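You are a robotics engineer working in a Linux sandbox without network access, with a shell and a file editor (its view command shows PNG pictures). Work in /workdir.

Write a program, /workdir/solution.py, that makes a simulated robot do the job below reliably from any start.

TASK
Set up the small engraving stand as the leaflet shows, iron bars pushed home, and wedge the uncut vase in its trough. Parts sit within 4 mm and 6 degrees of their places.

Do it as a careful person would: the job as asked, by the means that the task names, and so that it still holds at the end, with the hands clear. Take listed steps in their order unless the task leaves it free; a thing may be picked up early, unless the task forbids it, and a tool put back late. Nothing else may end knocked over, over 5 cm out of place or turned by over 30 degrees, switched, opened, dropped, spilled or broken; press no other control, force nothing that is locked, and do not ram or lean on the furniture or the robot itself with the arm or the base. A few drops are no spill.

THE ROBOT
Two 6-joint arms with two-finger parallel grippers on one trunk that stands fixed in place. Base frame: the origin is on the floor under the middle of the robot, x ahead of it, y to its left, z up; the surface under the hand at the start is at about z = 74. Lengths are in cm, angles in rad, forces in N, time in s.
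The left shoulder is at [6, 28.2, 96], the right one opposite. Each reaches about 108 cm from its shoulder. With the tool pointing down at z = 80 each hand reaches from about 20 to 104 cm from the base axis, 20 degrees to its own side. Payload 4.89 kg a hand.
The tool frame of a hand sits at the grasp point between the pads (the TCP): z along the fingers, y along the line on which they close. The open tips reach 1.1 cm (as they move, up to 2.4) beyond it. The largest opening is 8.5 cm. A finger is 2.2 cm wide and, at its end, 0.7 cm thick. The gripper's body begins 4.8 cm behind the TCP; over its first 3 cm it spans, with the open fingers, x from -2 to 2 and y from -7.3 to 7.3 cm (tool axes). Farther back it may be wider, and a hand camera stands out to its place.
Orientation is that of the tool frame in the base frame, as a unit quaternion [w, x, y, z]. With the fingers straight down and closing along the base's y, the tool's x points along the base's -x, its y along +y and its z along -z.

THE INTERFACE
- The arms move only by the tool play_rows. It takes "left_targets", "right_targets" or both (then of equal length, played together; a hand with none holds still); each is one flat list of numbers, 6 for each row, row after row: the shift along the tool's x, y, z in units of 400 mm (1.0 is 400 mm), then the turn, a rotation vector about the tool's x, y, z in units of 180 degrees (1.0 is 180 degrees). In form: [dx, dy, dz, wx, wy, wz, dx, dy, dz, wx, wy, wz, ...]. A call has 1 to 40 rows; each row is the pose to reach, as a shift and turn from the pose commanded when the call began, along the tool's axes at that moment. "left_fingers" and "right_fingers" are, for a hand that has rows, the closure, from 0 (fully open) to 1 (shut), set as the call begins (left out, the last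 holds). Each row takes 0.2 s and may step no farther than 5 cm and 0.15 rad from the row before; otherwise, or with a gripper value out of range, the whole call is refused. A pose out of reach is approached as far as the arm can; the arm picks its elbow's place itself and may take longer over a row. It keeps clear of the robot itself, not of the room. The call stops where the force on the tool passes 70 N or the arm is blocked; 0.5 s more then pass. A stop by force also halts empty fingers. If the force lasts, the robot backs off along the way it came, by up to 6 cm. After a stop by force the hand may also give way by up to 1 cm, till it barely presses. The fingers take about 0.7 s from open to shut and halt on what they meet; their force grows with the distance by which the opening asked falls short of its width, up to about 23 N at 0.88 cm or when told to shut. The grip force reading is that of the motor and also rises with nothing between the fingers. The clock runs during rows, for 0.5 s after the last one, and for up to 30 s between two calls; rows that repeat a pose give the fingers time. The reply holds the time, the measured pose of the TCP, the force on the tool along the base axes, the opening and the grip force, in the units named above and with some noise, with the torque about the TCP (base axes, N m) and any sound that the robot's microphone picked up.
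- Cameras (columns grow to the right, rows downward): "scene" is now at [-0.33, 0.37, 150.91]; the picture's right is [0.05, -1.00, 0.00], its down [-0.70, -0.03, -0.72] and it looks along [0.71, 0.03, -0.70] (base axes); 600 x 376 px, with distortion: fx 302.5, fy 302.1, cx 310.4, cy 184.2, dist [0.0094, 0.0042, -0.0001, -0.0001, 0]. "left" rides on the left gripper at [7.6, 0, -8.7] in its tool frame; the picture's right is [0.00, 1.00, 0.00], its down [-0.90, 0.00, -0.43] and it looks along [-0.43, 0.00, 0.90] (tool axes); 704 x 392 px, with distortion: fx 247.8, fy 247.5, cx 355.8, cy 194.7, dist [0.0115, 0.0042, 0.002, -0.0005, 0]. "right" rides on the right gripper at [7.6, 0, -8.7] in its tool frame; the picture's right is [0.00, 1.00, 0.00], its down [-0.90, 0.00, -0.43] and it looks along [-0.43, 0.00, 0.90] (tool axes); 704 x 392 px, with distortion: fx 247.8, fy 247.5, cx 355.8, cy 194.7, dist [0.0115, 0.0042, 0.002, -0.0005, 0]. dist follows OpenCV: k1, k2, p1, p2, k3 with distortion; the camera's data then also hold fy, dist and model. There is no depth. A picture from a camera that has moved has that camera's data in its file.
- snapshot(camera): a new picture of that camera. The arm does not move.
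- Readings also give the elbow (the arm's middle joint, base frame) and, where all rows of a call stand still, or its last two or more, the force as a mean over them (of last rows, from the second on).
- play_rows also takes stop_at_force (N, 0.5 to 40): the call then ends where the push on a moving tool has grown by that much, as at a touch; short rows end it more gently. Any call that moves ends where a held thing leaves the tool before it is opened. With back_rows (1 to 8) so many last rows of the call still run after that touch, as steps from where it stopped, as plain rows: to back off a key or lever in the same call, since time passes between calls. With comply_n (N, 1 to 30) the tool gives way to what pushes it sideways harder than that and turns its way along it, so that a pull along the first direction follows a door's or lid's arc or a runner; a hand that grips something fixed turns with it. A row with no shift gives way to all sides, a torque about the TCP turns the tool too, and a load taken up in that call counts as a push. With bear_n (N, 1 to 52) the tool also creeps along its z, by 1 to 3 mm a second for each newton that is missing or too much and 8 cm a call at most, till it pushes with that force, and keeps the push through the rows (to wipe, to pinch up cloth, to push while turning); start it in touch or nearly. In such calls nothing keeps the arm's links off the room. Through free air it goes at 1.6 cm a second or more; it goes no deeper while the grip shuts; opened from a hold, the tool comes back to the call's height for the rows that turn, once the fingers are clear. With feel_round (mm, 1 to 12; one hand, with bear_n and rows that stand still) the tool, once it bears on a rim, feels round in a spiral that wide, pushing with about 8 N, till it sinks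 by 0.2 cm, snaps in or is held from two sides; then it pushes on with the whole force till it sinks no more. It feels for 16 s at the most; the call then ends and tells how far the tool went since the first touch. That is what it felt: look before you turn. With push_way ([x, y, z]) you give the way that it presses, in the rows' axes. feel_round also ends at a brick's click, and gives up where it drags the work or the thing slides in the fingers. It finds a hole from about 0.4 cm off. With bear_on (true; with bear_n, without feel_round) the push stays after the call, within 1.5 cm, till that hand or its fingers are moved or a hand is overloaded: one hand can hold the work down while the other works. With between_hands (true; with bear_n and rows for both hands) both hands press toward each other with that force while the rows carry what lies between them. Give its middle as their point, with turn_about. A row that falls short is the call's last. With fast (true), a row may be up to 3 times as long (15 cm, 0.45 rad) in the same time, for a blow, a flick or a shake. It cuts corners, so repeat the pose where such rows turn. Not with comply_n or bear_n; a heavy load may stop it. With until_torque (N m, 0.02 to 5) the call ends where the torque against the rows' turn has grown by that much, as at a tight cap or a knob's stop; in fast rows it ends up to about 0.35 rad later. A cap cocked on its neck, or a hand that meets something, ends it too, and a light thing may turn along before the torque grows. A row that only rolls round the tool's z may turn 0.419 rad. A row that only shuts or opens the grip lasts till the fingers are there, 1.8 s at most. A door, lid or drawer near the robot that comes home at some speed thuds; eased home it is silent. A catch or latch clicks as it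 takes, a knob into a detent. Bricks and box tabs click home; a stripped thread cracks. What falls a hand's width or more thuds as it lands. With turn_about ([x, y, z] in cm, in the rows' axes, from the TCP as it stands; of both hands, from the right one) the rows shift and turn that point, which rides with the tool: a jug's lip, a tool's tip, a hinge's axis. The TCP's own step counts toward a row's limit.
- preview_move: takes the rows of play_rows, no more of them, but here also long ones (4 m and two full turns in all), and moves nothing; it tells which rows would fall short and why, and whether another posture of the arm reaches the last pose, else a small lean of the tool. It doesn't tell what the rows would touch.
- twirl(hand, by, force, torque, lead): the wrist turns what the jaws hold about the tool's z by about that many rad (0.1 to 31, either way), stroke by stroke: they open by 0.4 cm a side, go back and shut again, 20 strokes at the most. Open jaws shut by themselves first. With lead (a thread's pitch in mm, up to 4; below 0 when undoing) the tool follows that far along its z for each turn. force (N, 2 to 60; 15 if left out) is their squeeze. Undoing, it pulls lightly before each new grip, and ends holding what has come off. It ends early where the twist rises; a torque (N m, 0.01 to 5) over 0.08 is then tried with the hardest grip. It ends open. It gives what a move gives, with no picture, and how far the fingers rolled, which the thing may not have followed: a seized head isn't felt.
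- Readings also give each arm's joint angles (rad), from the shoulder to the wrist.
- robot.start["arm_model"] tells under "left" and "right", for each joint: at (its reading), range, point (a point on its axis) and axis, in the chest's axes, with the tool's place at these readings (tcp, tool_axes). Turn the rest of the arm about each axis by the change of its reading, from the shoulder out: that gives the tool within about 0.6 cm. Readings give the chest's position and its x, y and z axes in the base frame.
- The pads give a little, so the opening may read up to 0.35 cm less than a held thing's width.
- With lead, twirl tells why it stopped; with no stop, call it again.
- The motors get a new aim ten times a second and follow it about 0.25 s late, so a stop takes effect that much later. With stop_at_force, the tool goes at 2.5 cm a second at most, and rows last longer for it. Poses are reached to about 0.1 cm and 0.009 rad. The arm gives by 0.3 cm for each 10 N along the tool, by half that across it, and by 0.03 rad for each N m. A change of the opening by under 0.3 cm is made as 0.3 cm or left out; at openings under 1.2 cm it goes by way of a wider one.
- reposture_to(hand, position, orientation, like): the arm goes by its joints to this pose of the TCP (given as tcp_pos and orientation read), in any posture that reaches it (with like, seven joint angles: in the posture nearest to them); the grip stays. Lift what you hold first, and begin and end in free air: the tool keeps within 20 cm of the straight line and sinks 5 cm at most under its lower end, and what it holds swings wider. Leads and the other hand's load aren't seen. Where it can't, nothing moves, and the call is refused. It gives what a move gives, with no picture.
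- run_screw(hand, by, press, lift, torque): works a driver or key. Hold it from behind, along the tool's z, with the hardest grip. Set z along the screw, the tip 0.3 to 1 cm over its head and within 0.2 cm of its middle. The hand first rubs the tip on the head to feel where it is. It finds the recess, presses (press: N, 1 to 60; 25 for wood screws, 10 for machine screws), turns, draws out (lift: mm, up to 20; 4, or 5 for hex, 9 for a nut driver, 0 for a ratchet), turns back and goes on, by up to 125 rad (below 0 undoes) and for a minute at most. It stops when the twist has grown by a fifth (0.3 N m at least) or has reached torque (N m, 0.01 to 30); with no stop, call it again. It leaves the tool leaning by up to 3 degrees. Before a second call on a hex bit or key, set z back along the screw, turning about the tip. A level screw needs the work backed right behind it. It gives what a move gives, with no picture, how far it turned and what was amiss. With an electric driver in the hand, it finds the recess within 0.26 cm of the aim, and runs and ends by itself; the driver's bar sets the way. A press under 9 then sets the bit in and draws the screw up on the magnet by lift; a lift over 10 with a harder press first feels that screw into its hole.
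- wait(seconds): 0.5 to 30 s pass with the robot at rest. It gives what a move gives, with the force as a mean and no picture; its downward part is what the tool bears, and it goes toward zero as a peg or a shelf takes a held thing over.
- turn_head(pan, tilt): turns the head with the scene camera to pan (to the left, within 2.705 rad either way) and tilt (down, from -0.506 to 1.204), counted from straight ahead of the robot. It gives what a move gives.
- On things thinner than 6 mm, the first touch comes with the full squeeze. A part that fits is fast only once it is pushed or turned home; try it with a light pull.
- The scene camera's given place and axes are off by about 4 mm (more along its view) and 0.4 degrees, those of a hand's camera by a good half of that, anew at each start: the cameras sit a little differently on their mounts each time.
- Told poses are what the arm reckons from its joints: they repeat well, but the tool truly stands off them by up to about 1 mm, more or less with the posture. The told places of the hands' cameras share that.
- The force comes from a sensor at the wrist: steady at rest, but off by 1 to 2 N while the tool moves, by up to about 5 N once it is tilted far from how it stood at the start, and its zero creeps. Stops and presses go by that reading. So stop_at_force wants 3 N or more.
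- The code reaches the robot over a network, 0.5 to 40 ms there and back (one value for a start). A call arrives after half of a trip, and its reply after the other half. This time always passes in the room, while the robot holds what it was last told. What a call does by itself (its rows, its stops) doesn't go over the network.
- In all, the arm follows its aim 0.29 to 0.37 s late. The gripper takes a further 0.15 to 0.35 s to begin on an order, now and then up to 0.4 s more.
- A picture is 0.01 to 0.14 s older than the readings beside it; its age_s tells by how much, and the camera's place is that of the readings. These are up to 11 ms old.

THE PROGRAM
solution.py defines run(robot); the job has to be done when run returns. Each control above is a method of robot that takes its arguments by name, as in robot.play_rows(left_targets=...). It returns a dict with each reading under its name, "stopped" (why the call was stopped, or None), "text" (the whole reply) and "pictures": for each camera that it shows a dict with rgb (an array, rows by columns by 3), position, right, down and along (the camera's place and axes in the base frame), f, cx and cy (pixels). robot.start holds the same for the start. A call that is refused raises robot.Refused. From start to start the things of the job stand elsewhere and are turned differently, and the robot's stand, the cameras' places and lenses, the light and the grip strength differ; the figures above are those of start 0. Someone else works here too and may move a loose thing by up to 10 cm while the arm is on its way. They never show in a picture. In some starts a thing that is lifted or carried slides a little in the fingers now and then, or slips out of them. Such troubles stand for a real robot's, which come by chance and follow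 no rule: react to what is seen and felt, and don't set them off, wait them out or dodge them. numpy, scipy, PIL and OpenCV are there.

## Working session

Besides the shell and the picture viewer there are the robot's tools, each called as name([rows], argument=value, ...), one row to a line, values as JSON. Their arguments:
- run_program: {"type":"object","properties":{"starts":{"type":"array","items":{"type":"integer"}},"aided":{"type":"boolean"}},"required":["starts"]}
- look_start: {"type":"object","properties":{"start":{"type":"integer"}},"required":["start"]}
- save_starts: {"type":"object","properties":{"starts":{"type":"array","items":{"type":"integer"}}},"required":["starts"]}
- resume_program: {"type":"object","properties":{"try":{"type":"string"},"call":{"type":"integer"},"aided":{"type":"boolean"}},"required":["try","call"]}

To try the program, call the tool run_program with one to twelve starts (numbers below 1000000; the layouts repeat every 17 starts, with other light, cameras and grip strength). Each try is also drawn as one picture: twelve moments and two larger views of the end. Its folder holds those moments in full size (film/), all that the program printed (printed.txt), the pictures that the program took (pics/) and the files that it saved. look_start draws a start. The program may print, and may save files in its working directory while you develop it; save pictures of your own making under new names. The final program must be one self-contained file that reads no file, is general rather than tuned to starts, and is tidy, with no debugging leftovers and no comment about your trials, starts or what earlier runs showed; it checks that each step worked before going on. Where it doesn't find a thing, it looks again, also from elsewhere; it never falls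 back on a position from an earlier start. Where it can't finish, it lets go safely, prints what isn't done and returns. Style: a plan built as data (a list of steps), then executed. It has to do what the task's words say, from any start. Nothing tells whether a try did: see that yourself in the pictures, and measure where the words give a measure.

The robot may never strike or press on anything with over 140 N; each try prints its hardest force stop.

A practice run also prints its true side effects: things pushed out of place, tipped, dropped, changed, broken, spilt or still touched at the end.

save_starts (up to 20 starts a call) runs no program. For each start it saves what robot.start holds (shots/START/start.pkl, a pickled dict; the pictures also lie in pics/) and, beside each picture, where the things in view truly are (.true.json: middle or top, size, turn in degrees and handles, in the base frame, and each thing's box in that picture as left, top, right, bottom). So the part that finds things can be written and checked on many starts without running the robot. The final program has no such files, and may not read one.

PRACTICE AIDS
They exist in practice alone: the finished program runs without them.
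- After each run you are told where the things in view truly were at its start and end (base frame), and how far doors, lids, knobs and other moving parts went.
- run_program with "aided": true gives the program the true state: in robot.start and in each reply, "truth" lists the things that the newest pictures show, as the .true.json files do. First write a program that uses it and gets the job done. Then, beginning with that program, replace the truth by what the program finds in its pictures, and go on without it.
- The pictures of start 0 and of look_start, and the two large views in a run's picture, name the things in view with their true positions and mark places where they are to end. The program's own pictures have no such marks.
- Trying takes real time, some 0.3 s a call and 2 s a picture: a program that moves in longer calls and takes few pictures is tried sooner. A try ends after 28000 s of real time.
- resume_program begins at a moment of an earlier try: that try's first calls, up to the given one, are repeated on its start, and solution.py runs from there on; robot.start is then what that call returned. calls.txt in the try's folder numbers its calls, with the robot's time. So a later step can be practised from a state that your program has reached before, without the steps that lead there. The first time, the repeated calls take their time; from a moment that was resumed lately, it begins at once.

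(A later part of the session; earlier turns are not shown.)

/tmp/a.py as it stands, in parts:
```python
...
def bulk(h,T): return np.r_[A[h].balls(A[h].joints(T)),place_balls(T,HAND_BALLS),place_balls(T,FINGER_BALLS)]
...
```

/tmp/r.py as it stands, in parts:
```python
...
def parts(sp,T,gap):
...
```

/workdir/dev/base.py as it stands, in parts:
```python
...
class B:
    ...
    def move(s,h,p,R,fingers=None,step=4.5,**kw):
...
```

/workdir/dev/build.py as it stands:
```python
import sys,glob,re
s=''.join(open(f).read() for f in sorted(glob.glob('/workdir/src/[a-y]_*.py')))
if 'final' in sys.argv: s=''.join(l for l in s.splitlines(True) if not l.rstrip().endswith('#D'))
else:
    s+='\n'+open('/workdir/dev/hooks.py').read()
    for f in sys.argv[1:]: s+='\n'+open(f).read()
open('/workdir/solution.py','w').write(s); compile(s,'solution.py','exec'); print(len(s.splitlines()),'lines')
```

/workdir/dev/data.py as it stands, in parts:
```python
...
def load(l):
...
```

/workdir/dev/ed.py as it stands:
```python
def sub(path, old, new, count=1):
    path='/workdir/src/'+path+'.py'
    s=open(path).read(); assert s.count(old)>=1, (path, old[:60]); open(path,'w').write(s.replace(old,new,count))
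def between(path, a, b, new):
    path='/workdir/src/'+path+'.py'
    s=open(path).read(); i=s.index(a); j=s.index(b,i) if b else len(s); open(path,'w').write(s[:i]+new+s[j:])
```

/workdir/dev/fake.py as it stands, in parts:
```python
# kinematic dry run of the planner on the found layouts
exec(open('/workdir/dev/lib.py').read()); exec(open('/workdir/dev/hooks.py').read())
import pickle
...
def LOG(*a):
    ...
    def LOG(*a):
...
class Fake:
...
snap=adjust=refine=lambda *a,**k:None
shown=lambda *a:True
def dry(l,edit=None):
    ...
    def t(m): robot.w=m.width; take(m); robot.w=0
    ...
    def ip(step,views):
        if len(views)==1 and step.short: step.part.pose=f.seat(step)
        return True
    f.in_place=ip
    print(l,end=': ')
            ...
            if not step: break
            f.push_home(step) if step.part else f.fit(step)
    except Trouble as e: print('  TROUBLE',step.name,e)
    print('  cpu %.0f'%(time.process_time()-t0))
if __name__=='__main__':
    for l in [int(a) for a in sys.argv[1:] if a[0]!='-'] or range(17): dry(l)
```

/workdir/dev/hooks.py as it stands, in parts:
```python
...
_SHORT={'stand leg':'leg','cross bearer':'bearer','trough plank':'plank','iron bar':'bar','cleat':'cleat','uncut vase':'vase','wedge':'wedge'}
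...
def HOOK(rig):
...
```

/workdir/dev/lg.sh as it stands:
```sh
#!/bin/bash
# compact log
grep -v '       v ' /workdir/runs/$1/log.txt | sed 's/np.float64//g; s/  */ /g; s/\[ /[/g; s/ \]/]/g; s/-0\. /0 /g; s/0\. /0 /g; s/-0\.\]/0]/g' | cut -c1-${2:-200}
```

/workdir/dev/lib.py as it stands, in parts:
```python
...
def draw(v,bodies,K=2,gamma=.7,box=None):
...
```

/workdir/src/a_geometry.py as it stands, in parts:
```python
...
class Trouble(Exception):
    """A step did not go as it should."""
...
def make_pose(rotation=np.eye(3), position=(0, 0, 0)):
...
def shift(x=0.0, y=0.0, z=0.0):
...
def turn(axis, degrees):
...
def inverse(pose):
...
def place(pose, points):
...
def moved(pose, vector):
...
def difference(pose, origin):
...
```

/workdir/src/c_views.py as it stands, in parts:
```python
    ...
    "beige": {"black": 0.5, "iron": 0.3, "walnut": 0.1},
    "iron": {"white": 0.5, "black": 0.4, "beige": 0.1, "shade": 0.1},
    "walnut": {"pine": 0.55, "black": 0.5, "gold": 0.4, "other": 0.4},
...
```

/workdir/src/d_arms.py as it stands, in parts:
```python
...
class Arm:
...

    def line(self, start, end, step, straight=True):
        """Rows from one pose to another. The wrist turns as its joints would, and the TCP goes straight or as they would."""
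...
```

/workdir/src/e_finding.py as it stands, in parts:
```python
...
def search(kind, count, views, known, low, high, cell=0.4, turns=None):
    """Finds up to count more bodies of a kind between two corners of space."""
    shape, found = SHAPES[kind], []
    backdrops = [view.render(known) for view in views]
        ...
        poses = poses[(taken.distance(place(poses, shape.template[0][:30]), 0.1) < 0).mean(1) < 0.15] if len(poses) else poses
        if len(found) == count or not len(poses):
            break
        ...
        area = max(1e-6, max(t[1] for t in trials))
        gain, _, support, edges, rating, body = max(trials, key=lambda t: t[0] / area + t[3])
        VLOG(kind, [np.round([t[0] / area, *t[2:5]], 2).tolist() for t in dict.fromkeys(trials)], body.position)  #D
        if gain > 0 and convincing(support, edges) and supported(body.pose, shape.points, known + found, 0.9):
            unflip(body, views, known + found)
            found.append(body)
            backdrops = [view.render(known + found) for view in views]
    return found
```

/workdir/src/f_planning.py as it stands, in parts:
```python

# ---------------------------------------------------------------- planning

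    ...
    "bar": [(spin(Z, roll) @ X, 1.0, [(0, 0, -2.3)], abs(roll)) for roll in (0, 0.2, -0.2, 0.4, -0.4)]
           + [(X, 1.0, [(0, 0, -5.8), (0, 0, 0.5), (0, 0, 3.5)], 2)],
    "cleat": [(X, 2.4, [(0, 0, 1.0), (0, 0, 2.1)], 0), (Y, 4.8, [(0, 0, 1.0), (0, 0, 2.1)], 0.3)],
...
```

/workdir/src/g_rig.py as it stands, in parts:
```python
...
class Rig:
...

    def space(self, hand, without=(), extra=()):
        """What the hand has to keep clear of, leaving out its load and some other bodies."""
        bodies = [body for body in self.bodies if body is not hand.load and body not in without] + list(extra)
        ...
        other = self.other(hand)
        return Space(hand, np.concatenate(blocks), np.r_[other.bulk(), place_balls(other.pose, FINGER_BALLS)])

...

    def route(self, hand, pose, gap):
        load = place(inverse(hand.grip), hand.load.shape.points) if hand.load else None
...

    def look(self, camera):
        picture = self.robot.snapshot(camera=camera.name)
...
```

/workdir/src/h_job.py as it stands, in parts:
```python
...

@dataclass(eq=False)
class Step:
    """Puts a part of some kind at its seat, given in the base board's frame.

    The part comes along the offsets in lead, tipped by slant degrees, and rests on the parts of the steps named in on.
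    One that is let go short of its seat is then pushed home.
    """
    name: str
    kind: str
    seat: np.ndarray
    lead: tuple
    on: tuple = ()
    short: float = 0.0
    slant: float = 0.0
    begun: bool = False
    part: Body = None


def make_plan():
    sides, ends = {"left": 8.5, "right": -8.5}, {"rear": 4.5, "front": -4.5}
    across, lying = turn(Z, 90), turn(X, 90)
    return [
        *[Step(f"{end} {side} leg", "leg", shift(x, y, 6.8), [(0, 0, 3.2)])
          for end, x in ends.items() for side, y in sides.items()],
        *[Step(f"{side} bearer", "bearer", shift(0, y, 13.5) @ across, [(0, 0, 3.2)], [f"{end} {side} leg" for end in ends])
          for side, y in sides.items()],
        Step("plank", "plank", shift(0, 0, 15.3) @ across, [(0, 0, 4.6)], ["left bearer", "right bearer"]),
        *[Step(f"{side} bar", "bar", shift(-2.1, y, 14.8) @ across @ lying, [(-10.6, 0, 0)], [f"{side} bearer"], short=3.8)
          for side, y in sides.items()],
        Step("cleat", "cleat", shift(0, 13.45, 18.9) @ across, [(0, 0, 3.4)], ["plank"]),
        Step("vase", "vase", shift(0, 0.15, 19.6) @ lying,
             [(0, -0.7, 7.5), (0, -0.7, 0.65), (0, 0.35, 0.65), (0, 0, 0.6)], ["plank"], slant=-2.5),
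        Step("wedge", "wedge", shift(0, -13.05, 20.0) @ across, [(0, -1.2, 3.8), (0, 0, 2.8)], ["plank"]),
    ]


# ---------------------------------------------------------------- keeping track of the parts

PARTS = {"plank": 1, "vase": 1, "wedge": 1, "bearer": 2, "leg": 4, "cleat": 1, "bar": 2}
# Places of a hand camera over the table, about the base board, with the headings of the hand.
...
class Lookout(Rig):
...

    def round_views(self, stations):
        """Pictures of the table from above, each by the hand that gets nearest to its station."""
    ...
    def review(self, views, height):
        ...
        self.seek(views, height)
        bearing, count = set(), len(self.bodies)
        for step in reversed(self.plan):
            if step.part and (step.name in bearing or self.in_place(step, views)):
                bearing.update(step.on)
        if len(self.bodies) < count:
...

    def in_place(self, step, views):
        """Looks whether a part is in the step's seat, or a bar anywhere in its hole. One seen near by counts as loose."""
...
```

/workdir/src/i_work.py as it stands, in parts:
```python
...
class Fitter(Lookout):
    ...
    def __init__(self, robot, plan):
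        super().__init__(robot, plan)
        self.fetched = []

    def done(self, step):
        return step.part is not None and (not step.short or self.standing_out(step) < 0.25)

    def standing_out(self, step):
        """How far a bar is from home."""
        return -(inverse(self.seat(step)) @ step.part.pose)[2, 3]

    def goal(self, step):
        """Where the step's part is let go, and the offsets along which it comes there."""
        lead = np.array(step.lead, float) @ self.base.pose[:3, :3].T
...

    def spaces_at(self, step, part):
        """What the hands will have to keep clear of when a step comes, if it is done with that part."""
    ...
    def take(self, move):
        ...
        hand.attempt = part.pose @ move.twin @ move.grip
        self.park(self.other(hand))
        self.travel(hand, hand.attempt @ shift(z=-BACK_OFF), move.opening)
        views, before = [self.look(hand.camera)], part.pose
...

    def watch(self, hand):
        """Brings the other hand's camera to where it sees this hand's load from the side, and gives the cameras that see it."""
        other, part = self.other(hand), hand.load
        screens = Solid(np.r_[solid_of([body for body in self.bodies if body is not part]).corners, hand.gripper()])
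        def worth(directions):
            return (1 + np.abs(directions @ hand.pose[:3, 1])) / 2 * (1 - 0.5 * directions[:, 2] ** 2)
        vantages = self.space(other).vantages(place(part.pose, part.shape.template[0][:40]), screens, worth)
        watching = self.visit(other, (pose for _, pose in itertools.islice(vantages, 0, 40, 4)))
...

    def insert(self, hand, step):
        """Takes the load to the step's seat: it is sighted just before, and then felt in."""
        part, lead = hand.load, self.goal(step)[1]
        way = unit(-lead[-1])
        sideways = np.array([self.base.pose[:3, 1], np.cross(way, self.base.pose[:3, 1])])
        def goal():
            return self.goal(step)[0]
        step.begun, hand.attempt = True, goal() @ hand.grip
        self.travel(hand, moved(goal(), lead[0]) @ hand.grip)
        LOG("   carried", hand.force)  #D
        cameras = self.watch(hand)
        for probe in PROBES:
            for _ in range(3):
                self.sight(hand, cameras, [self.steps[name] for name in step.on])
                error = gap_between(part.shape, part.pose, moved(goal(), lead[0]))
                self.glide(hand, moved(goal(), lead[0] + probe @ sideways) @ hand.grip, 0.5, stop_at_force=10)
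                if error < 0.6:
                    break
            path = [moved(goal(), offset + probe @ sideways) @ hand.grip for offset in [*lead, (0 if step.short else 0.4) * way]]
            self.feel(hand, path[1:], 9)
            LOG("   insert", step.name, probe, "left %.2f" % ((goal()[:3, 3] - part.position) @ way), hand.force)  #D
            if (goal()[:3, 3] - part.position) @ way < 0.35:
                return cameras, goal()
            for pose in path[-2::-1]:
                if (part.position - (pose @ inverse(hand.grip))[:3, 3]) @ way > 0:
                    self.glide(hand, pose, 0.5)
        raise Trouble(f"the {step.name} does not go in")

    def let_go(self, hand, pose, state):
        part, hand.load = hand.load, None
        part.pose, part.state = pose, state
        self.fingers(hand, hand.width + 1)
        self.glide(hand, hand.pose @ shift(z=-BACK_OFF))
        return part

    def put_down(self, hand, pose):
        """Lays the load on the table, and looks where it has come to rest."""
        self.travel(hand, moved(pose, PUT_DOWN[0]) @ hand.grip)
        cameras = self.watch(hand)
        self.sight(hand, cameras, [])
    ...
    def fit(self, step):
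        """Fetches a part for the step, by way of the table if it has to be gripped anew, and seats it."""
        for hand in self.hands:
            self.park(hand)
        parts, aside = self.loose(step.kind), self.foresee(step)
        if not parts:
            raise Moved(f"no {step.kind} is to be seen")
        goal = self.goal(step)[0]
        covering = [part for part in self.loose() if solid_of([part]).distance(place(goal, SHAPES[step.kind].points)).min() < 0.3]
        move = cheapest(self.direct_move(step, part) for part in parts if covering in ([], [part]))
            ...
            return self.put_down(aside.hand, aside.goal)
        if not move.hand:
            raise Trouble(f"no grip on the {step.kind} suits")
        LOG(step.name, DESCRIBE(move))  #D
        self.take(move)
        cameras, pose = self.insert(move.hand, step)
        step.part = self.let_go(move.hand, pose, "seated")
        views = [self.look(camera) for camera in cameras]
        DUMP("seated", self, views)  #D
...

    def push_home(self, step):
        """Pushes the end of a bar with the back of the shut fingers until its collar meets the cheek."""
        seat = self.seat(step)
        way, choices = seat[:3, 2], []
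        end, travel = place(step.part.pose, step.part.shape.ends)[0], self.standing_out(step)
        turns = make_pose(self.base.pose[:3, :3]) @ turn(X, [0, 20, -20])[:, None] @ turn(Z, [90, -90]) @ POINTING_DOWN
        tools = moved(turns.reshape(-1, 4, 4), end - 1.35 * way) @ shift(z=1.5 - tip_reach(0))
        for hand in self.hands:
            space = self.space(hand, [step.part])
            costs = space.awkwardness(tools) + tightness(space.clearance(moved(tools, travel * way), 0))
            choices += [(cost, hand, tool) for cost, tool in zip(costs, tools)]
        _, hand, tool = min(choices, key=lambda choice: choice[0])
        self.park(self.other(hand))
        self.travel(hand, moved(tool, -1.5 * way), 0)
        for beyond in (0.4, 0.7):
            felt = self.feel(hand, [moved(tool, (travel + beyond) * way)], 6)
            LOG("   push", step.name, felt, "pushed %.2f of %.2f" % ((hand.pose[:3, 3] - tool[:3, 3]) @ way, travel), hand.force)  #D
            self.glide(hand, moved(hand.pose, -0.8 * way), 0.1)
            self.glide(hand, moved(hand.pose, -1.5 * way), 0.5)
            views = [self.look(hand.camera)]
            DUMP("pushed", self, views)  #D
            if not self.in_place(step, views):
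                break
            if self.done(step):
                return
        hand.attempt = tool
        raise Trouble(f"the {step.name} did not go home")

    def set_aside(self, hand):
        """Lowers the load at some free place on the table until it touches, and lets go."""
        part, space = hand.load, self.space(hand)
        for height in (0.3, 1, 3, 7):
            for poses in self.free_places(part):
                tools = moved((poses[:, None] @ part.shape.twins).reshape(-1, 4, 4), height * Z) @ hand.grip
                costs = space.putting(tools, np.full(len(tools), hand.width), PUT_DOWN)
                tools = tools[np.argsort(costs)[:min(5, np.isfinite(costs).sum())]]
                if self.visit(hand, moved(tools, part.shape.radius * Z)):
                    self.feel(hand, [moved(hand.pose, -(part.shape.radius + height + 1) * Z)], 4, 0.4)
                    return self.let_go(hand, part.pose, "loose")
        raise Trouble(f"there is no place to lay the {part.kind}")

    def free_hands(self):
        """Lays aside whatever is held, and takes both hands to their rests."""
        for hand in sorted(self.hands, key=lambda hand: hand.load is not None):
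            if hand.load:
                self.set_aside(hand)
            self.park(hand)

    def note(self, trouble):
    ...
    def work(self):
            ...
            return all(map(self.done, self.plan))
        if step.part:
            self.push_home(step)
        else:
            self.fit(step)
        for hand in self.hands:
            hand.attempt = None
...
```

```bash
cd /workdir; cp -r src /tmp/src_015; cat > /tmp/e.py <<'E'
import sys;sys.path.insert(0,'/workdir/dev')
from ed import *
sub('c_views','"beige": 0.1, "shade": 0.1}','"beige": 0.1, "shade": 0.5}')

# search: keep the best finds
sub('e_finding','''    """Finds up to count more bodies of a kind between two corners of space."""
    shape, found = SHAPES[kind], []''','''    """Finds up to count more bodies of a kind between two corners of space; a doubtful find gives way to a better one."""
    shape, found, gains, plain = SHAPES[kind], [], {}, 0''')
sub('e_finding','if len(found) == count or not len(poses):','if plain == count or not len(poses):')
sub('e_finding','''        gain, _, support, edges, rating, body = max(trials, key=lambda t: t[0] / area + t[3])
''','''        gain, own_area, support, edges, rating, body = max(trials, key=lambda t: t[0] / area + t[3])
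''')
sub('e_finding','''            found.append(body)
            backdrops = [view.render(known + found) for view in views]
    return found''','''            found.append(body)
            gains[body], plain = gain, plain + (gain > 0.2 * own_area and support + edges > 1.05)
            backdrops = [view.render(known + found) for view in views]
    return sorted(found, key=gains.get, reverse=True)[:count]''')

sub('d_arms','''    def line(self, start''','''    def sweep(self, poses):
        """The balls of the arm, the wrist and the fingers in all those of some tool poses that it reaches."""
        balls = np.concatenate([self.balls(self.joints(poses)), place_balls(poses, np.r_[HAND_BALLS, FINGER_BALLS])], -2)
        return balls[~np.isnan(balls).any(-1)]

    def line(self, start''')

sub('g_rig','''    def space(self, hand, without=(), extra=()):
        """What the hand has to keep clear of, leaving out its load and some other bodies."""''','''    def space(self, hand, without=(), extra=(), ahead=()):
        """What the hand has to keep clear of, but for its load; ahead are poses that the other hand is about to take."""''')
sub('g_rig','''np.r_[other.bulk(), place_balls(other.pose, FINGER_BALLS)])''','''np.r_[other.bulk(), other.sweep(np.array([other.pose, *ahead]))])''')
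sub('g_rig','''    def route(self, hand''','''    def ease(self, hand, pose):
        """Feels its way to a pose, going on after a light touch as long as that gains ground; tells whether it got there."""
        before, left = np.inf, apart(hand.pose, pose)[0]
        while left < before - 0.1:
            touched = self.feel(hand, [pose], 5, 0.15)
            before, left = left, apart(hand.pose, pose)[0]
            if touched: LOG("   touched, left %.2f" % left, hand.force)  #D
            if not touched or left < 0.2:
                break
        return left < 0.35

    def route(self, hand''')
sub('g_rig','''    def look(self''','''    def park_both(self):
        """Takes both hands to their rests, first the one that has a clear way."""
        for hand in sorted(self.hands, key=lambda hand: self.route(hand, hand.rest, 8.5) is None):
            self.park(hand)

    def look(self''')

between('h_job','@dataclass(eq=False)\nclass Step','# ------------------------------------------------------------'+'---- keeping','''@dataclass(eq=False)
class Step:
    """Puts a part of some kind at its seat, given in the base board's frame.

    The part comes along the offsets in lead, tipped by slant degrees, and rests on the parts of the steps named in on.
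    It is let go short of its seat; one that slides is then pushed home.
    """
    name: str
    kind: str
    seat: np.ndarray
    lead: tuple
    on: tuple = ()
    short: float = 0.03
    slant: float = 0.0
    slides: bool = False
    begun: bool = False
    part: Body = None


def make_plan():
    sides, ends = {"left": 8.5, "right": -8.5}, {"rear": 4.5, "front": -4.5}
    across, lying = turn(Z, 90), turn(X, 90)
    return [
        *[Step(f"{end} {side} leg", "leg", shift(x, y, 6.8), [(0, 0, 3.2)])
          for end, x in ends.items() for side, y in sides.items()],
        *[Step(f"{side} bearer", "bearer", shift(0, y, 13.5) @ across, [(0, 0, 3.2)], [f"{end} {side} leg" for end in ends])
          for side, y in sides.items()],
        Step("plank", "plank", shift(0, 0, 15.3) @ across, [(0, 0, 4.6)], ["left bearer", "right bearer"]),
        *[Step(f"{side} bar", "bar", shift(-2.0, y, 14.8) @ across @ lying, [(-10.6, 0, 0)], [f"{side} bearer"],
               short=3.9, slides=True) for side, y in sides.items()],
        Step("cleat", "cleat", shift(0, 13.45, 18.9) @ across, [(0, 0, 3.4)], ["plank"], short=0.1),
        Step("vase", "vase", shift(0, 0.15, 19.6) @ lying, [(0, -0.7, 7.4), (0, -0.7, 0.55), (0, 0, 0.55)], ["plank"],
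             short=0.15, slant=-2.5),
        Step("wedge", "wedge", shift(0, -13.05, 20.0) @ across, [(0, -1.2, 3.8), (0, 0, 2.8)], ["plank"]),
    ]


''')
sub('h_job','''        for hand in self.hands:
            self.park(hand)
        if not self.base:''','''        self.park_both()
        if not self.base:''')
sub('h_job','''    def round_views(''','''    def way_in(self, step):
        return -self.base.pose[:3, :3] @ unit(np.array(step.lead[-1], float))

    def standing_out(self, step):
        """How far a seated part is from home."""
        return (self.seat(step)[:3, 3] - step.part.position) @ self.way_in(step)

    def round_views(''')
sub('h_job','''        bearing, count = set(), len(self.bodies)
        for step in reversed(self.plan):
            if step.part and (step.name in bearing or self.in_place(step, views)):
                bearing.update(step.on)''','''        laden, proven, count = {name for step in self.plan if step.part for name in step.on}, set(), len(self.bodies)
        for step in reversed(self.plan):
            if step.part and step.name in proven:
                step.part.pose = self.base.pose @ step.seat
            elif step.part:
                self.in_place(step, views, step.name in laden)
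            if step.part and (step.slides or self.standing_out(step) < HOME):
                proven.update(step.on)''')
between('h_job','    def in_place(',None,'''    def in_place(self, step, views, laden=False):
        """Looks whether a part is in the step's seat; one that slides or is laden may stand out. One near by is loose."""
        seat, others = self.seat(step), [body for body in self.bodies if body is not step.part]
        way, tilt = self.way_in(step), 15 / SHAPES[step.kind].radius
        outs, basis = np.arange(0, 2.1 if laden else 0.1, 0.4), freedom(0.3, 0.5, tilt, tilt)
        if step.slides:
            outs = np.arange(0, self.standing_out(step) + 2.5 if step.part else 12, 0.4)
            basis = np.c_[freedom(0.06, 0.06, 0.6, 0.6)[:, 1:], np.r_[0.4 * way, 0, 0, 0]]
        seen = max((Body(step.kind, moved(seat, -out * way)) for out in outs), key=lambda rival: marks(rival, views, others))
        snap(seen, basis, views, others)
        adjust({self.base: freedom(0.01, 0.01, 0.01, 0.01), seen: basis}, views, others + [seen], slack=0.07)
        offset = difference(seen.pose, seat)[:3]
        LOG("   in place", step.name, offset, np.degrees(difference(seen.pose, seat)[3:]).round(1))  #D
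        step.part, self.bodies = None, others
        if shown(seen, views, others):
            self.bodies = others + [seen]
            if not step.slides and np.linalg.norm(offset) < 0.33 and gap_between(seen.shape, seen.pose, seat) < 0.8:
                step.part, seen.state, seen.pose = seen, "seated", seat
            elif step.slides or (laden and np.linalg.norm(offset[:2]) < 1):
                step.part, seen.state, seen.pose = seen, "seated", moved(seat, min(offset @ way, 0) * way)
        return step.part is not None
''')
sub('h_job','PARTS = {','HOME = 0.2\nPARTS = {')

between('i_work','    def done(self','    def spaces_at','''    def done(self, step):
        return step.part is not None and self.standing_out(step) < HOME

    def goal(self, step):
        """Where the step's part is let go, and the offsets along which it comes there."""
        lead = np.array(step.lead, float) @ self.base.pose[:3, :3].T
        return moved(self.seat(step) @ turn(X, step.slant), -step.short * self.way_in(step)), lead

''')
sub('i_work','''    def watch(self, hand):
        """Brings the other hand's camera to where it sees this hand's load from the side, and gives the cameras that see it."""
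        other, part = self.other(hand), hand.load
''','''    def watch(self, hand, goal):
        """Brings the other hand's camera to where it sees the load on its way to a goal, and gives the cameras that do."""
        other, part, tool = self.other(hand), hand.load, goal @ hand.grip
        space = self.space(other, ahead=[*hand.line(hand.pose, tool, 4), tool @ shift(z=-BACK_OFF)])
''')
sub('i_work','vantages = self.space(other).vantages(','vantages = space.vantages(')
between('i_work','    def insert(self','    def let_go','''    def insert(self, hand, step):
        """Takes the load to the step's seat: it is sighted just before, and then felt in."""
        (goal, lead), way = self.goal(step), self.way_in(step)
        sideways = np.array([self.base.pose[:3, 1], np.cross(way, self.base.pose[:3, 1])])
        step.begun, hand.attempt = True, goal @ hand.grip
        self.travel(hand, moved(goal, lead[0]) @ hand.grip)
        LOG("   carried", hand.force)  #D
        cameras = self.watch(hand, goal)
        for probe in PROBES:
            for _ in range(3):
                self.sight(hand, cameras, [self.steps[name] for name in step.on])
                goal = moved(self.goal(step)[0], probe @ sideways)
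                error = gap_between(hand.load.shape, hand.load.pose, moved(goal, lead[0]))
                self.glide(hand, moved(goal, lead[0]) @ hand.grip, 0.5, stop_at_force=10)
                if error < 0.6:
                    break
            path = [moved(goal, offset) @ hand.grip for offset in [*lead, 0 * way]]
            reached = 1 + len(list(itertools.takewhile(lambda pose: self.ease(hand, pose), path[1:])))
            LOG("   insert", step.name, probe, "left", goal[:3, 3] - hand.load.position, hand.force)  #D
            if reached == len(path):
                return cameras
            for pose in path[reached - 1::-1]:
                self.glide(hand, pose, 0.5)
        raise Trouble(f"the {step.name} does not go in")

''')
sub('i_work','''        self.fingers(hand, hand.width + 1)
        self.glide(hand, hand.pose @ shift(z=-BACK_OFF))
        return part''','''        self.fingers(hand, hand.width + 1)
        LOG("   opened", hand.force)  #D
        away = hand.pose @ shift(z=-BACK_OFF)
        if self.feel(hand, [away], 6, 0.5):
            LOG("   SNAGGED", hand.force)  #D
            self.fingers(hand, hand.width + 2)
        self.glide(hand, away)
        return part''')
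sub('i_work','cameras = self.watch(hand)\n        self.sight(hand, cameras, [])','cameras = self.watch(hand, pose)\n        self.sight(hand, cameras, [])')
sub('i_work','''        for hand in self.hands:
            self.park(hand)
        parts, aside''','''        self.park_both()
        parts, aside''')
sub('i_work','''        if not move.hand:
            raise Trouble(f"no grip on the {step.kind} suits")
''','''        if not move.hand:
            return self.drag(covering or parts)
''')
sub('i_work','''        cameras, pose = self.insert(move.hand, step)
        step.part = self.let_go(move.hand, pose, "seated")
''','''        cameras = self.insert(move.hand, step)
        step.part = self.let_go(move.hand, self.goal(step)[0], "seated")
''')
between('i_work','    def push_home(','    def set_aside','''    def push_home(self, step):
        """Pushes the end of a bar with the back of the shut fingers until its collar meets the cheek."""
        way, travel = self.way_in(step), self.standing_out(step)
        end = place(step.part.pose, step.part.shape.ends)[0]
        turns = make_pose(self.base.pose[:3, :3]) @ turn(X, [0, 20, -20])[:, None] @ turn(Z, [90, -90]) @ POINTING_DOWN
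        tools = moved(turns.reshape(-1, 4, 4), end - 1.35 * way) @ shift(z=1.5 - tip_reach(0))
        hand, tool = self.bring_fingertips(step.part, tools, np.zeros(len(tools)), [-1.5 * way, travel * way])
        if not hand:
            raise Trouble(f"the {step.name} can not be reached")
        step.pushes += 1
        felt = self.feel(hand, [moved(tool, (travel + 0.12 * min(step.pushes, 4)) * way)], 6, 0.1)
        LOG("   push", step.name, "pushed %.2f of %.2f" % ((hand.pose[:3, 3] - tool[:3, 3]) @ way, travel), hand.force)  #D
        self.glide(hand, moved(hand.pose, -0.8 * way), 0.1)
        self.glide(hand, moved(hand.pose, -1.5 * way), 0.5)

    def bring_fingertips(self, part, tools, costs, offsets):
        """Takes a shut hand to the first of some offsets from the best of some tool poses that touch a part."""
        choices = []
        for hand in self.hands:
            space = self.space(hand, [part])
            totals = costs + space.awkwardness(tools)
            stages = [lambda poses, _, offset=offset: (moved(poses, offset), 0) for offset in [0 * Z, *offsets]]
            totals += tightness(space.sweep(tools, stages, totals < np.inf))
            choices += [(totals[i], hand, tools[i]) for i in np.argsort(totals)[:5] if totals[i] < np.inf]
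        for _, hand, tool in sorted(choices, key=lambda choice: choice[0]):
            if self.visit(hand, [moved(tool, offsets[0])], 0):
                hand.attempt = tool
                return hand, tool
        return None, None

    def press(self, part, force, draw=0 * Z):
        """Presses the shut fingers on a part's top and perhaps draws it along; tells whether a hand could get there."""
        solid, tilts = solid_of([part]), np.array([0, 25, -25, 45, -45])
        columns = place(part.pose, part.shape.template[0][:40])[:, None] + np.arange(0, 25, 0.1)[:, None] * Z
        tops = columns[np.arange(len(columns)), (solid.distance(columns) > 0).argmax(1)]
        corners = make_pose(position=np.outer(1.1 * np.sign(tilts), X) - tip_reach(0) * Z)
        turns = turn(Z, np.arange(0, 360, 30))[:, None] @ turn(Y, tilts) @ POINTING_DOWN @ corners
        tools = moved(turns.reshape(-1, 4, 4), tops[:, None]).reshape(-1, 4, 4)
        costs = np.repeat(0.5 * np.linalg.norm((tops - part.position)[:, :2], axis=1), len(tools) // len(tops))
        costs[solid.distance(place(tools, gripper_points(0))).min(1) < -0.15] = np.inf
        hand, tool = self.bring_fingertips(part, tools, costs, [2 * Z, draw / 2, draw, draw + 2 * Z])
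        if hand:
            felt = self.feel(hand, [moved(tool, -(0.6 if draw.any() else 2) * Z)], force, 0.15)
            LOG("   press", part.kind, felt, difference(hand.pose, tool)[:3], draw, hand.pose[2, 2], hand.force)  #D
            if draw.any():
                self.glide(hand, moved(hand.pose, -0.15 * Z))
                LOG("   bearing", hand.force)  #D
                felt = self.feel(hand, [moved(hand.pose, draw)], 15, 0.3)
                LOG("   drawn", felt, difference(hand.pose, tool)[:3], hand.force)  #D
            self.glide(hand, moved(hand.pose, 2.5 * Z), 0.5)
        return hand is not None

    def drag(self, parts):
        """Draws one of some parts that no grip suits out into the open, and looks where it has got to."""
        draws = turn(Z, np.arange(0, 360, 30))[:, None, :3, 0] * np.arange(8)[:, None]
        for part in parts:
            others = [body for body in self.bodies if body is not part]
            points, solid = place(part.pose, part.shape.points) + draws[:, :, None], solid_of(others)
            passing = solid_of([body for body in others if body.state != "loose"]).distance(points + 0.2 * Z).min(2)
            free = np.minimum.accumulate(passing, 1) > min(passing[0, 0], 0) - 0.1
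            on_table = (place(inverse(self.base.pose), points)[..., :2] > (-20, -60)).all((2, 3))
            room = solid.distance(points, 4).mean(2) + 0.5 * solid.distance(points + 12 * Z, 8).mean(2)
            merit = np.where(free & on_table, room - room[0, 0] - 0.05 * points[..., 0].mean(2).clip(80), -np.inf)[:, 2:]
            ways = [way for way in np.argsort(-merit.max(1))[:4] if free[way, 2]]
            if any(self.press(part, 4, draws[way, 2 + merit[way].argmax()]) for way in ways):
                return self.survey()
        self.bodies = [body for body in self.bodies if body not in parts]
        raise Trouble(f"no grip on the {parts[0].kind} suits")

''')
sub('i_work','''                tools = moved((poses[:, None] @ part.shape.twins).reshape(-1, 4, 4), height * Z) @ hand.grip
                costs = space.putting(tools, np.full(len(tools), hand.width), PUT_DOWN)
''','''                poses = moved((poses[:, None] @ part.shape.twins).reshape(-1, 4, 4), height * Z)
                tools = poses @ hand.grip
                costs = space.putting(tools, np.full(len(tools), hand.width), PUT_DOWN) + 0.5 * poses[:, 2, 3]
''')
sub('i_work','''        for hand in sorted(self.hands, key=lambda hand: hand.load is not None):
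            if hand.load:
                self.set_aside(hand)
            self.park(hand)
''','''        for hand in self.hands:
            if hand.load:
                with contextlib.suppress(Trouble):
                    self.park(self.other(hand))
                self.set_aside(hand)
        self.park_both()
''')
sub('i_work','''        if step.part:
            self.push_home(step)
        else:
            self.fit(step)
''','''        self.park_both()
        if not step.part:
            self.fit(step)
        elif step.slides:
            self.push_home(step)
            self.survey()
        else:
            self.press(step.part, 12)
            self.survey()
''')
sub('i_work','''        self.park_both()
        parts, aside''','''        parts, aside''')
sub('i_work','''        self.park(self.other(hand))
        self.travel(hand, hand.attempt''','''        self.travel(hand, hand.attempt''')
sub('h_job','    begun: bool = False\n','    begun: bool = False\n    pushes: int = 0\n')
E
python /tmp/e.py && python dev/build.py && sed -i 's/        if len(views)==1 and step.short: step.part.pose=f.seat(step)/        if not step.slides: step.part.pose=f.seat(step)/; s/f.push_home(step) if step.part else f.fit(step)/f.work()/; s/    f.in_place=ip/    f.in_place=ip\n    def sv():\n        for s in plan:\n            if s.part: s.part.pose=f.seat(s)\n    f.survey=sv/' dev/fake.py; ls /tmp/found*.pkl | wc -l; OMP_NUM_THREADS=1 python dev/fake.py -q 0 5
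```

```text
1996 lines
17
0: leg by table wedge L10.7(40>40) leg L0.9(0>0) leg L1.1(10>10) leg L1.0(10>10) leg L1.3(10>10) bea L2.0(0>0) bea R2.0(0>0) pla R2.2(10>10) bar L3.3(0>0) bar L6.1(9>10n) cle L2.7(10>10) vas R2.4(9>7) wed L5.4(40>50)   cpu 54
5: leg by table cleat L9.3(20>20) NOWATCH leg by table wedge R8.7(0>0) NOWATCH leg L0.9(0>0) leg L1.1(0>0) leg L0.9(0>0) leg L4.2(40>50) bea L2.0(0>0) bea R2.0(0>0) pla R1.8(0>0) bar L5.0(2>0) bar L7.1(2>0) cle L4.6(50>40) vas R1.8(1>2) wed R5.2(40>50)   cpu 123
```

```bash
cd /workdir; cat > dev/x_drag.py <<'E'
def run(robot):
    f=Fitter(robot,make_plan()); HOOK(f); f.survey()
    def after():
        h=min(f.hands,key=lambda h:h.pose[2,3]); f.visit(h,[moved(h.pose,9*Z)],8.5); f.look(h.camera)
        t=[np.array(t['centre']) for t in f.truth if _SHORT.get(t['name'])==part.kind]
        d=min((c-part.position for c in t),key=np.linalg.norm)
        print(part.kind,'z %.1f'%(part.position[2]-74),'moved',d.round(1)); part.pose=moved(part.pose,d); f.park_both()
    f.survey=after
    for kind in ('leg','cleat','wedge','bar','bearer','plank'):
        part=min(f.loose(kind),key=lambda b:b.position[2])
        if kind in('leg','cleat') and part.position[2]>77: continue
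        try: f.drag([part])
        except Trouble as e: print(kind,e); f.bodies.append(part); f.park_both()
E
python dev/build.py dev/x_drag.py
```

```text
2010 lines
```

run_program(starts=[5,16], aided=true)

```text
start 5: the program ran to its end; ended at 236 s after 90 calls; force stops 0; side effects: none; picture: runs/016_start5/film.png
truly, at the start (base frame, cm): stand leg middle [49.9, 18.3, 79.6], turned 133.0 degrees; stand leg middle [81.1, 34.3, 75.4], turned 173.0 degrees; stand leg middle [56.3, 20.4, 79.6], turned 85.0 degrees; stand leg middle [60.5, 31.7, 80.1], turned -164.0 degrees; cross bearer middle [51.7, 5.1, 76.7], turned -54.0 degrees; cross bearer middle [51.4, -19.1, 76.7], turned 122.0 degrees; trough plank middle [62.7, -30.2, 76.1], turned 0.0 degrees; iron bar middle [54.2, 41.4, 74.7], turned 62.0 degrees; iron bar middle [62.6, 15.8, 74.7], turned -90.0 degrees; cleat middle [80.8, -18.7, 75.2], turned 159.0 degrees; uncut vase middle [62.5, -39.5, 77.9], turned -90.0 degrees; wedge middle [76.5, -14.5, 75.4], turned -171.0 degrees; polished show vase middle [107.5, 56.0, 94.0], turned -90.0 degrees; leaflet middle [97.7, -7.5, 87.3], turned -103.0 degrees
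truly, at the end (base frame, cm): stand leg middle [49.9, 18.3, 79.6], turned 133.0 degrees; stand leg middle [83.1, 37.5, 75.4], turned 80.0 degrees; stand leg middle [56.3, 20.4, 79.6], turned 85.0 degrees; stand leg middle [60.5, 31.7, 80.1], turned -164.0 degrees; cross bearer middle [51.8, -1.9, 76.7], turned -50.0 degrees; cross bearer middle [51.4, -19.1, 76.7], turned 122.0 degrees; trough plank middle [62.7, -30.2, 76.1], turned 0.0 degrees; iron bar middle [54.2, 41.4, 74.7], turned 62.0 degrees; iron bar middle [62.8, 15.8, 74.7], turned -90.0 degrees; cleat middle [81.5, -12.8, 75.2], turned 178.0 degrees; uncut vase middle [62.5, -39.5, 77.9], turned -90.0 degrees; wedge middle [73.4, -14.2, 75.4], turned -145.0 degrees
leg z 1.4 moved [ 1.9  3.2 -0. ]
cleat z 1.2 moved [0.1 6.7 0. ]
wedge z 1.4 moved [-3.2  0.3 -0. ]
bar z 0.6 moved [ 0.1 -0.1  0.1]
bearer z 2.7 moved [ 0.1 -7.   0. ]
plank z 2.1 moved [-0.1  0.1 -0. ]

start 16: the program ran to its end; ended at 207 s after 81 calls; force stops 0; side effects: none; picture: runs/016_start16/film.png
truly, at the start (base frame, cm): stand leg middle [65.9, 17.4, 79.6], turned -133.0 degrees; stand leg middle [83.0, -12.3, 79.6], turned 53.0 degrees; stand leg middle [80.1, 38.8, 79.6], turned 102.0 degrees; stand leg middle [65.4, 50.0, 79.6], turned -25.0 degrees; cross bearer middle [50.1, 10.4, 76.7], turned 12.0 degrees; cross bearer middle [51.4, -8.7, 76.7], turned 27.0 degrees; trough plank middle [62.1, -27.8, 76.1], turned 5.0 degrees; iron bar middle [54.8, 34.8, 74.7], turned -90.0 degrees; iron bar middle [60.3, 23.0, 74.9], turned 9.0 degrees; cleat middle [76.4, 18.0, 76.4], turned -10.0 degrees; uncut vase middle [62.5, -39.5, 77.9], turned -90.0 degrees; wedge middle [82.4, 6.1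, 75.4], turned 38.0 degrees; polished show vase middle [107.5, 56.0, 94.0], turned -90.0 degrees
truly, at the end (base frame, cm): stand leg middle [65.9, 17.4, 79.6], turned -133.0 degrees; stand leg middle [83.0, -12.3, 79.6], turned 53.0 degrees; stand leg middle [80.1, 38.8, 79.6], turned 102.0 degrees; stand leg middle [65.4, 50.0, 79.6], turned -25.0 degrees; cross bearer middle [50.1, 10.4, 76.7], turned 12.0 degrees; cross bearer middle [52.4, -10.2, 76.7], turned 27.0 degrees; trough plank middle [63.1, -28.3, 76.1], turned 5.0 degrees; iron bar middle [55.0, 35.0, 74.7], turned -90.0 degrees; iron bar middle [60.3, 23.0, 74.9], turned 9.0 degrees; cleat middle [76.2, 18.1, 76.4], turned -8.0 degrees; uncut vase middle [62.5, -39.5, 77.9], turned -90.0 degrees; wedge middle [80.3, 6.1, 75.4], turned 125.0 degrees
cleat z 2.4 moved [-0.2  0.1  0. ]
wedge z 1.4 moved [-2.1 -0.1 -0. ]
bar z 0.6 moved [0.2 0.  0.1]
bearer z 2.7 moved [ 1.  -1.6 -0. ]
plank z 2.1 moved [ 1.  -0.6 -0. ]
```

```bash
cd /workdir; for s in 5 16; do dev/lg.sh 016_start$s 150 | grep "press\|bearing\|drawn" | sed 's/^\[[0-9]* [0-9|]*\]//' | paste - - - ; done
```

```text
 press leg True [0 0.04 -0.1] [2. 3.46 0.] -0.9999900000899993 [-0.6 0 1.4 -0.05 -0.06 0.01]	 bearing [-1.6 0.2 4.5 -0.03 -0.04 0.01]	 drawn False [1.98 3.44 -0.11] [-1.6 -2.3 3.7 0.01 -0.08 -0.02]
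 press cleat True [-0.01 -0.01 -0.18] [0 7. 0.] -0.906614373224263 [0.9 -0.3 1.9 0.08 0.21 0.03]	 bearing [0.4 -0.6 5.5 0.08 0.21 0.04]	 drawn False [0.01 6.95 -0.15] [2. -2.7 5.4 0.08 0.26 0.04]
 press wedge True [0.05 0.01 0.14] [-3.46 -2. 0.] -0.9999980000100004 [0.4 0.7 1.3 -0.07 0.1 -0.01]	 bearing [0.4 0.4 4.2 -0.1 0.17 -0.01]	 drawn False [-3.35 -2.01 0.14] [3. 1.6 4.1 -0.01 0.17 -0.01]
 press bar True [0.03 -0.04 -0.04] [7. 0 0.] -0.9999960000120002 [0 1. 1.3 -0.13 0.03 0.]	 bearing [-2.4 1.8 10.1 -0.13 0.16 0.]	 drawn False [6.93 0.05 -0.19] [-0.5 0.3 -0.4 -0.05 -0.05 0.]
 press bearer False [0.07 -0.06 -0.61] [1. -1.73 0.] -0.9999900024194145 [0.2 -0.3 0.3 0.03 0.06 -0.01]	 bearing [0.2 -0.1 0.6 -0.01 0.04 0.]	 drawn False [1.07 -1.86 -0.69] [0 0.1 0.3 -0.04 0.03 0.]
 press plank False [0.02 -0.02 -0.55] [1.73 1. 0.] -1.0000000000000002 [-0.1 -0.1 0.4 0.04 0 0.02]	 bearing [0.3 0.4 0.5 -0.03 0.04 0.01]	 drawn False [1.74 0.96 -0.7] [0 -0.8 -0.1 0.06 0.02 -0.01]
 press cleat True [0.03 0.02 -0.14] [3. 0 0.] -0.9999900000500002 [-0.3 -0.3 0.9 0.04 -0.04 0.03]	 bearing [-1.5 -0.3 4.3 0.07 -0.06 0.03]	 drawn False [3.01 -0.01 -0.17] [0 -1.6 3.7 -0.08 -0.03 0.03]
 press wedge True [0.07 0.04 -0.12] [-2. 0 0.] -0.9999960030297035 [0 0.1 0.8 -0.02 0.03 0.]	 bearing [-0.2 -0.1 2.8 -0.02 0.01 0.]	 drawn False [-1.89 0.05 -0.12] [2. 0.5 3. 0 0.04 0.01]
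 press bar True [0 0 -0.01] [2.5 4.33 0.] -0.9999980000019999 [-0.8 -0.3 1.8 0.05 0.03 0.01]	 bearing [-0.9 -0.7 5.2 0.07 0.08 0.04]	 drawn False [2.52 4.35 -0.21] [-0.3 -0.6 -0.2 0.03 -0.06 0.02]
 press bearer True [0 -0.02 -0.3] [1. -1.73 0.] -0.9999899935057852 [-0.3 0.4 1.2 -0.08 -0.06 0.]	 bearing [-0.9 0.5 3.5 -0.12 -0.04 0.]	 drawn False [1. -1.76 -0.3] [-1.3 2.2 3.2 -0.07 -0.02 0.]
 press plank False [0.03 0.01 -0.64] [2.6 -1.5 0.] -0.9999960000080003 [-0.2 1.1 0.8 -0.15 -0.06 -0.01]	 bearing [0 0.5 1. -0.08 -0.02 -0.01]	 drawn False [2.56 -1.53 -0.54] [-3.5 2.6 6.2 -0.08 -0.06 0.02]
```

```bash
cd /workdir; cat > /tmp/e.py <<'E'
import sys;sys.path.insert(0,'/workdir/dev')
from ed import *
sub('i_work','''            felt = self.feel(hand, [moved(tool, -(0.6 if draw.any() else 2) * Z)], force, 0.15)
''','''            felt = self.feel(hand, [moved(tool, -2 * Z)], force, 0.15)
''')
sub('i_work','''            if draw.any():
''','''            if felt and draw.any():
''')
between('i_work','    def drag(self','    def set_aside','''    def draws(self, part):
        """Shifts along the table that would bring a part more into the open, the likeliest first."""
        others = [body for body in self.bodies if body is not part]
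        ways = turn(Z, np.arange(0, 360, 30))[:, :3, 0]
        if isinstance(part.shape, Lathed):
            ways = np.outer((1, -1), unit(part.pose[:3, 2] * (1, 1, 0)))
        points, solid = place(part.pose, part.shape.points), solid_of(others)
        tipping = np.ptp(points[:, 2]) / (np.ptp(points @ ways.T, axis=0) + 0.1)
        points = points + (ways[:, None] * np.arange(8)[:, None])[:, :, None]
        passing = solid_of([body for body in others if body.state != "loose"]).distance(points + 0.2 * Z).min(2)
        free = np.minimum.accumulate(passing, 1) > min(passing[0, 0], 0) - 0.1
        free &= (place(inverse(self.base.pose), points)[..., :2] > (-20, -60)).all((2, 3))
        room = solid.distance(points, 4).mean(2) + 0.5 * solid.distance(points + 12 * Z, 8).mean(2)
        room = np.where(free, room - 0.05 * points[..., 0].mean(2).clip(80), -np.inf)[:, 2:]
        merit = room.max(1) - 0.4 * tipping + self.chance.normal(0, 0.2, len(ways))
        return [ways[i] * (2 + room[i].argmax()) for i in np.argsort(-merit)[:6] if np.isfinite(merit[i])]

    def drag(self, parts):
        """Draws one of some parts that no grip suits out into the open, and looks where it has got to."""
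        if not any(self.press(part, 4, draw) for part in parts for draw in self.draws(part)):
            self.bodies = [body for body in self.bodies if body not in parts]
            raise Trouble(f"no grip on the {parts[0].kind} suits")
        self.survey()

''')
sub('i_work','self.fetched = []','self.fetched, self.chance = [], np.random.default_rng(0)')
sub('f_planning','[(0, 0, -5.8), (0, 0, 0.5), (0, 0, 3.5)], 2)]','[(0, 0, -5.8), (0, 0, 0.5), (0, 0, 3.5)], 2), (X, 1.0, [(0, 0, -7.5), (0, 0, 6.5)], 5)]')
E
python /tmp/e.py; cat > /tmp/t42.py <<'E'
import sys;sys.argv=['x','-q']
exec(open('/workdir/dev/fake.py').read().split("if __name__")[0])
def edit(f):
    D=pickle.load(open('/workdir/runs/015_start42/d095_survey.pkl','rb'))
    f.bodies=[Body(*b) for b in D['bodies']]; f.base=f.bodies[0]
    for s in f.plan:
        for b in f.bodies:
            if b.state=='seated' and b.kind==s.kind and np.linalg.norm(b.position-(f.base.pose@s.seat)[:3,3])<1: s.part=b; b.pose=f.base.pose@s.seat
    c=f.loose('cleat')[0]
    for h in f.hands: f.park(h)
    ds=f.draws(c); print(ds)
    for d in ds:
        ok=f.press(c,4,d); print(d,ok,[ (h.name,np.degrees(np.arccos(-h.pose[2,2])).round()) for h in f.hands])
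        if ok: c.pose=moved(c.pose,d); settle(c,f.bodies); break
dry(8,edit)
E
OMP_NUM_THREADS=1 python /tmp/t42.py; python dev/build.py
```

```text
Still running in the background as job /tmp/bash_jobs.1000/f1b02d89e9c8 (pid 6265).
```

```bash
cat /tmp/bash_jobs.1000/f1b02d89e9c8/stdout | cut -c1-900; ps aux | grep t42 | head -2
```

```text
agent     6290  0.0  0.0   4320  2680 ?        S    03:13   0:00 grep t42
```

```bash
kill -- -$(cat /tmp/bash_jobs.1000/f1b02d89e9c8/pid); cd /workdir; OMP_NUM_THREADS=1 timeout 200 python -u /tmp/t42.py | cut -c1-600
```

```text
[array([7., 0., 0.]), array([ 2.6, -1.5,  0. ]), array([-1.73, -1.  ,  0.  ]), array([-2.,  0.,  0.])]
[7. 0. 0.] True [('left', np.float64(0.0)), ('right', np.float64(25.0))]
8: 
```

```bash
cd /workdir; python dev/build.py
```

```text
2003 lines
```

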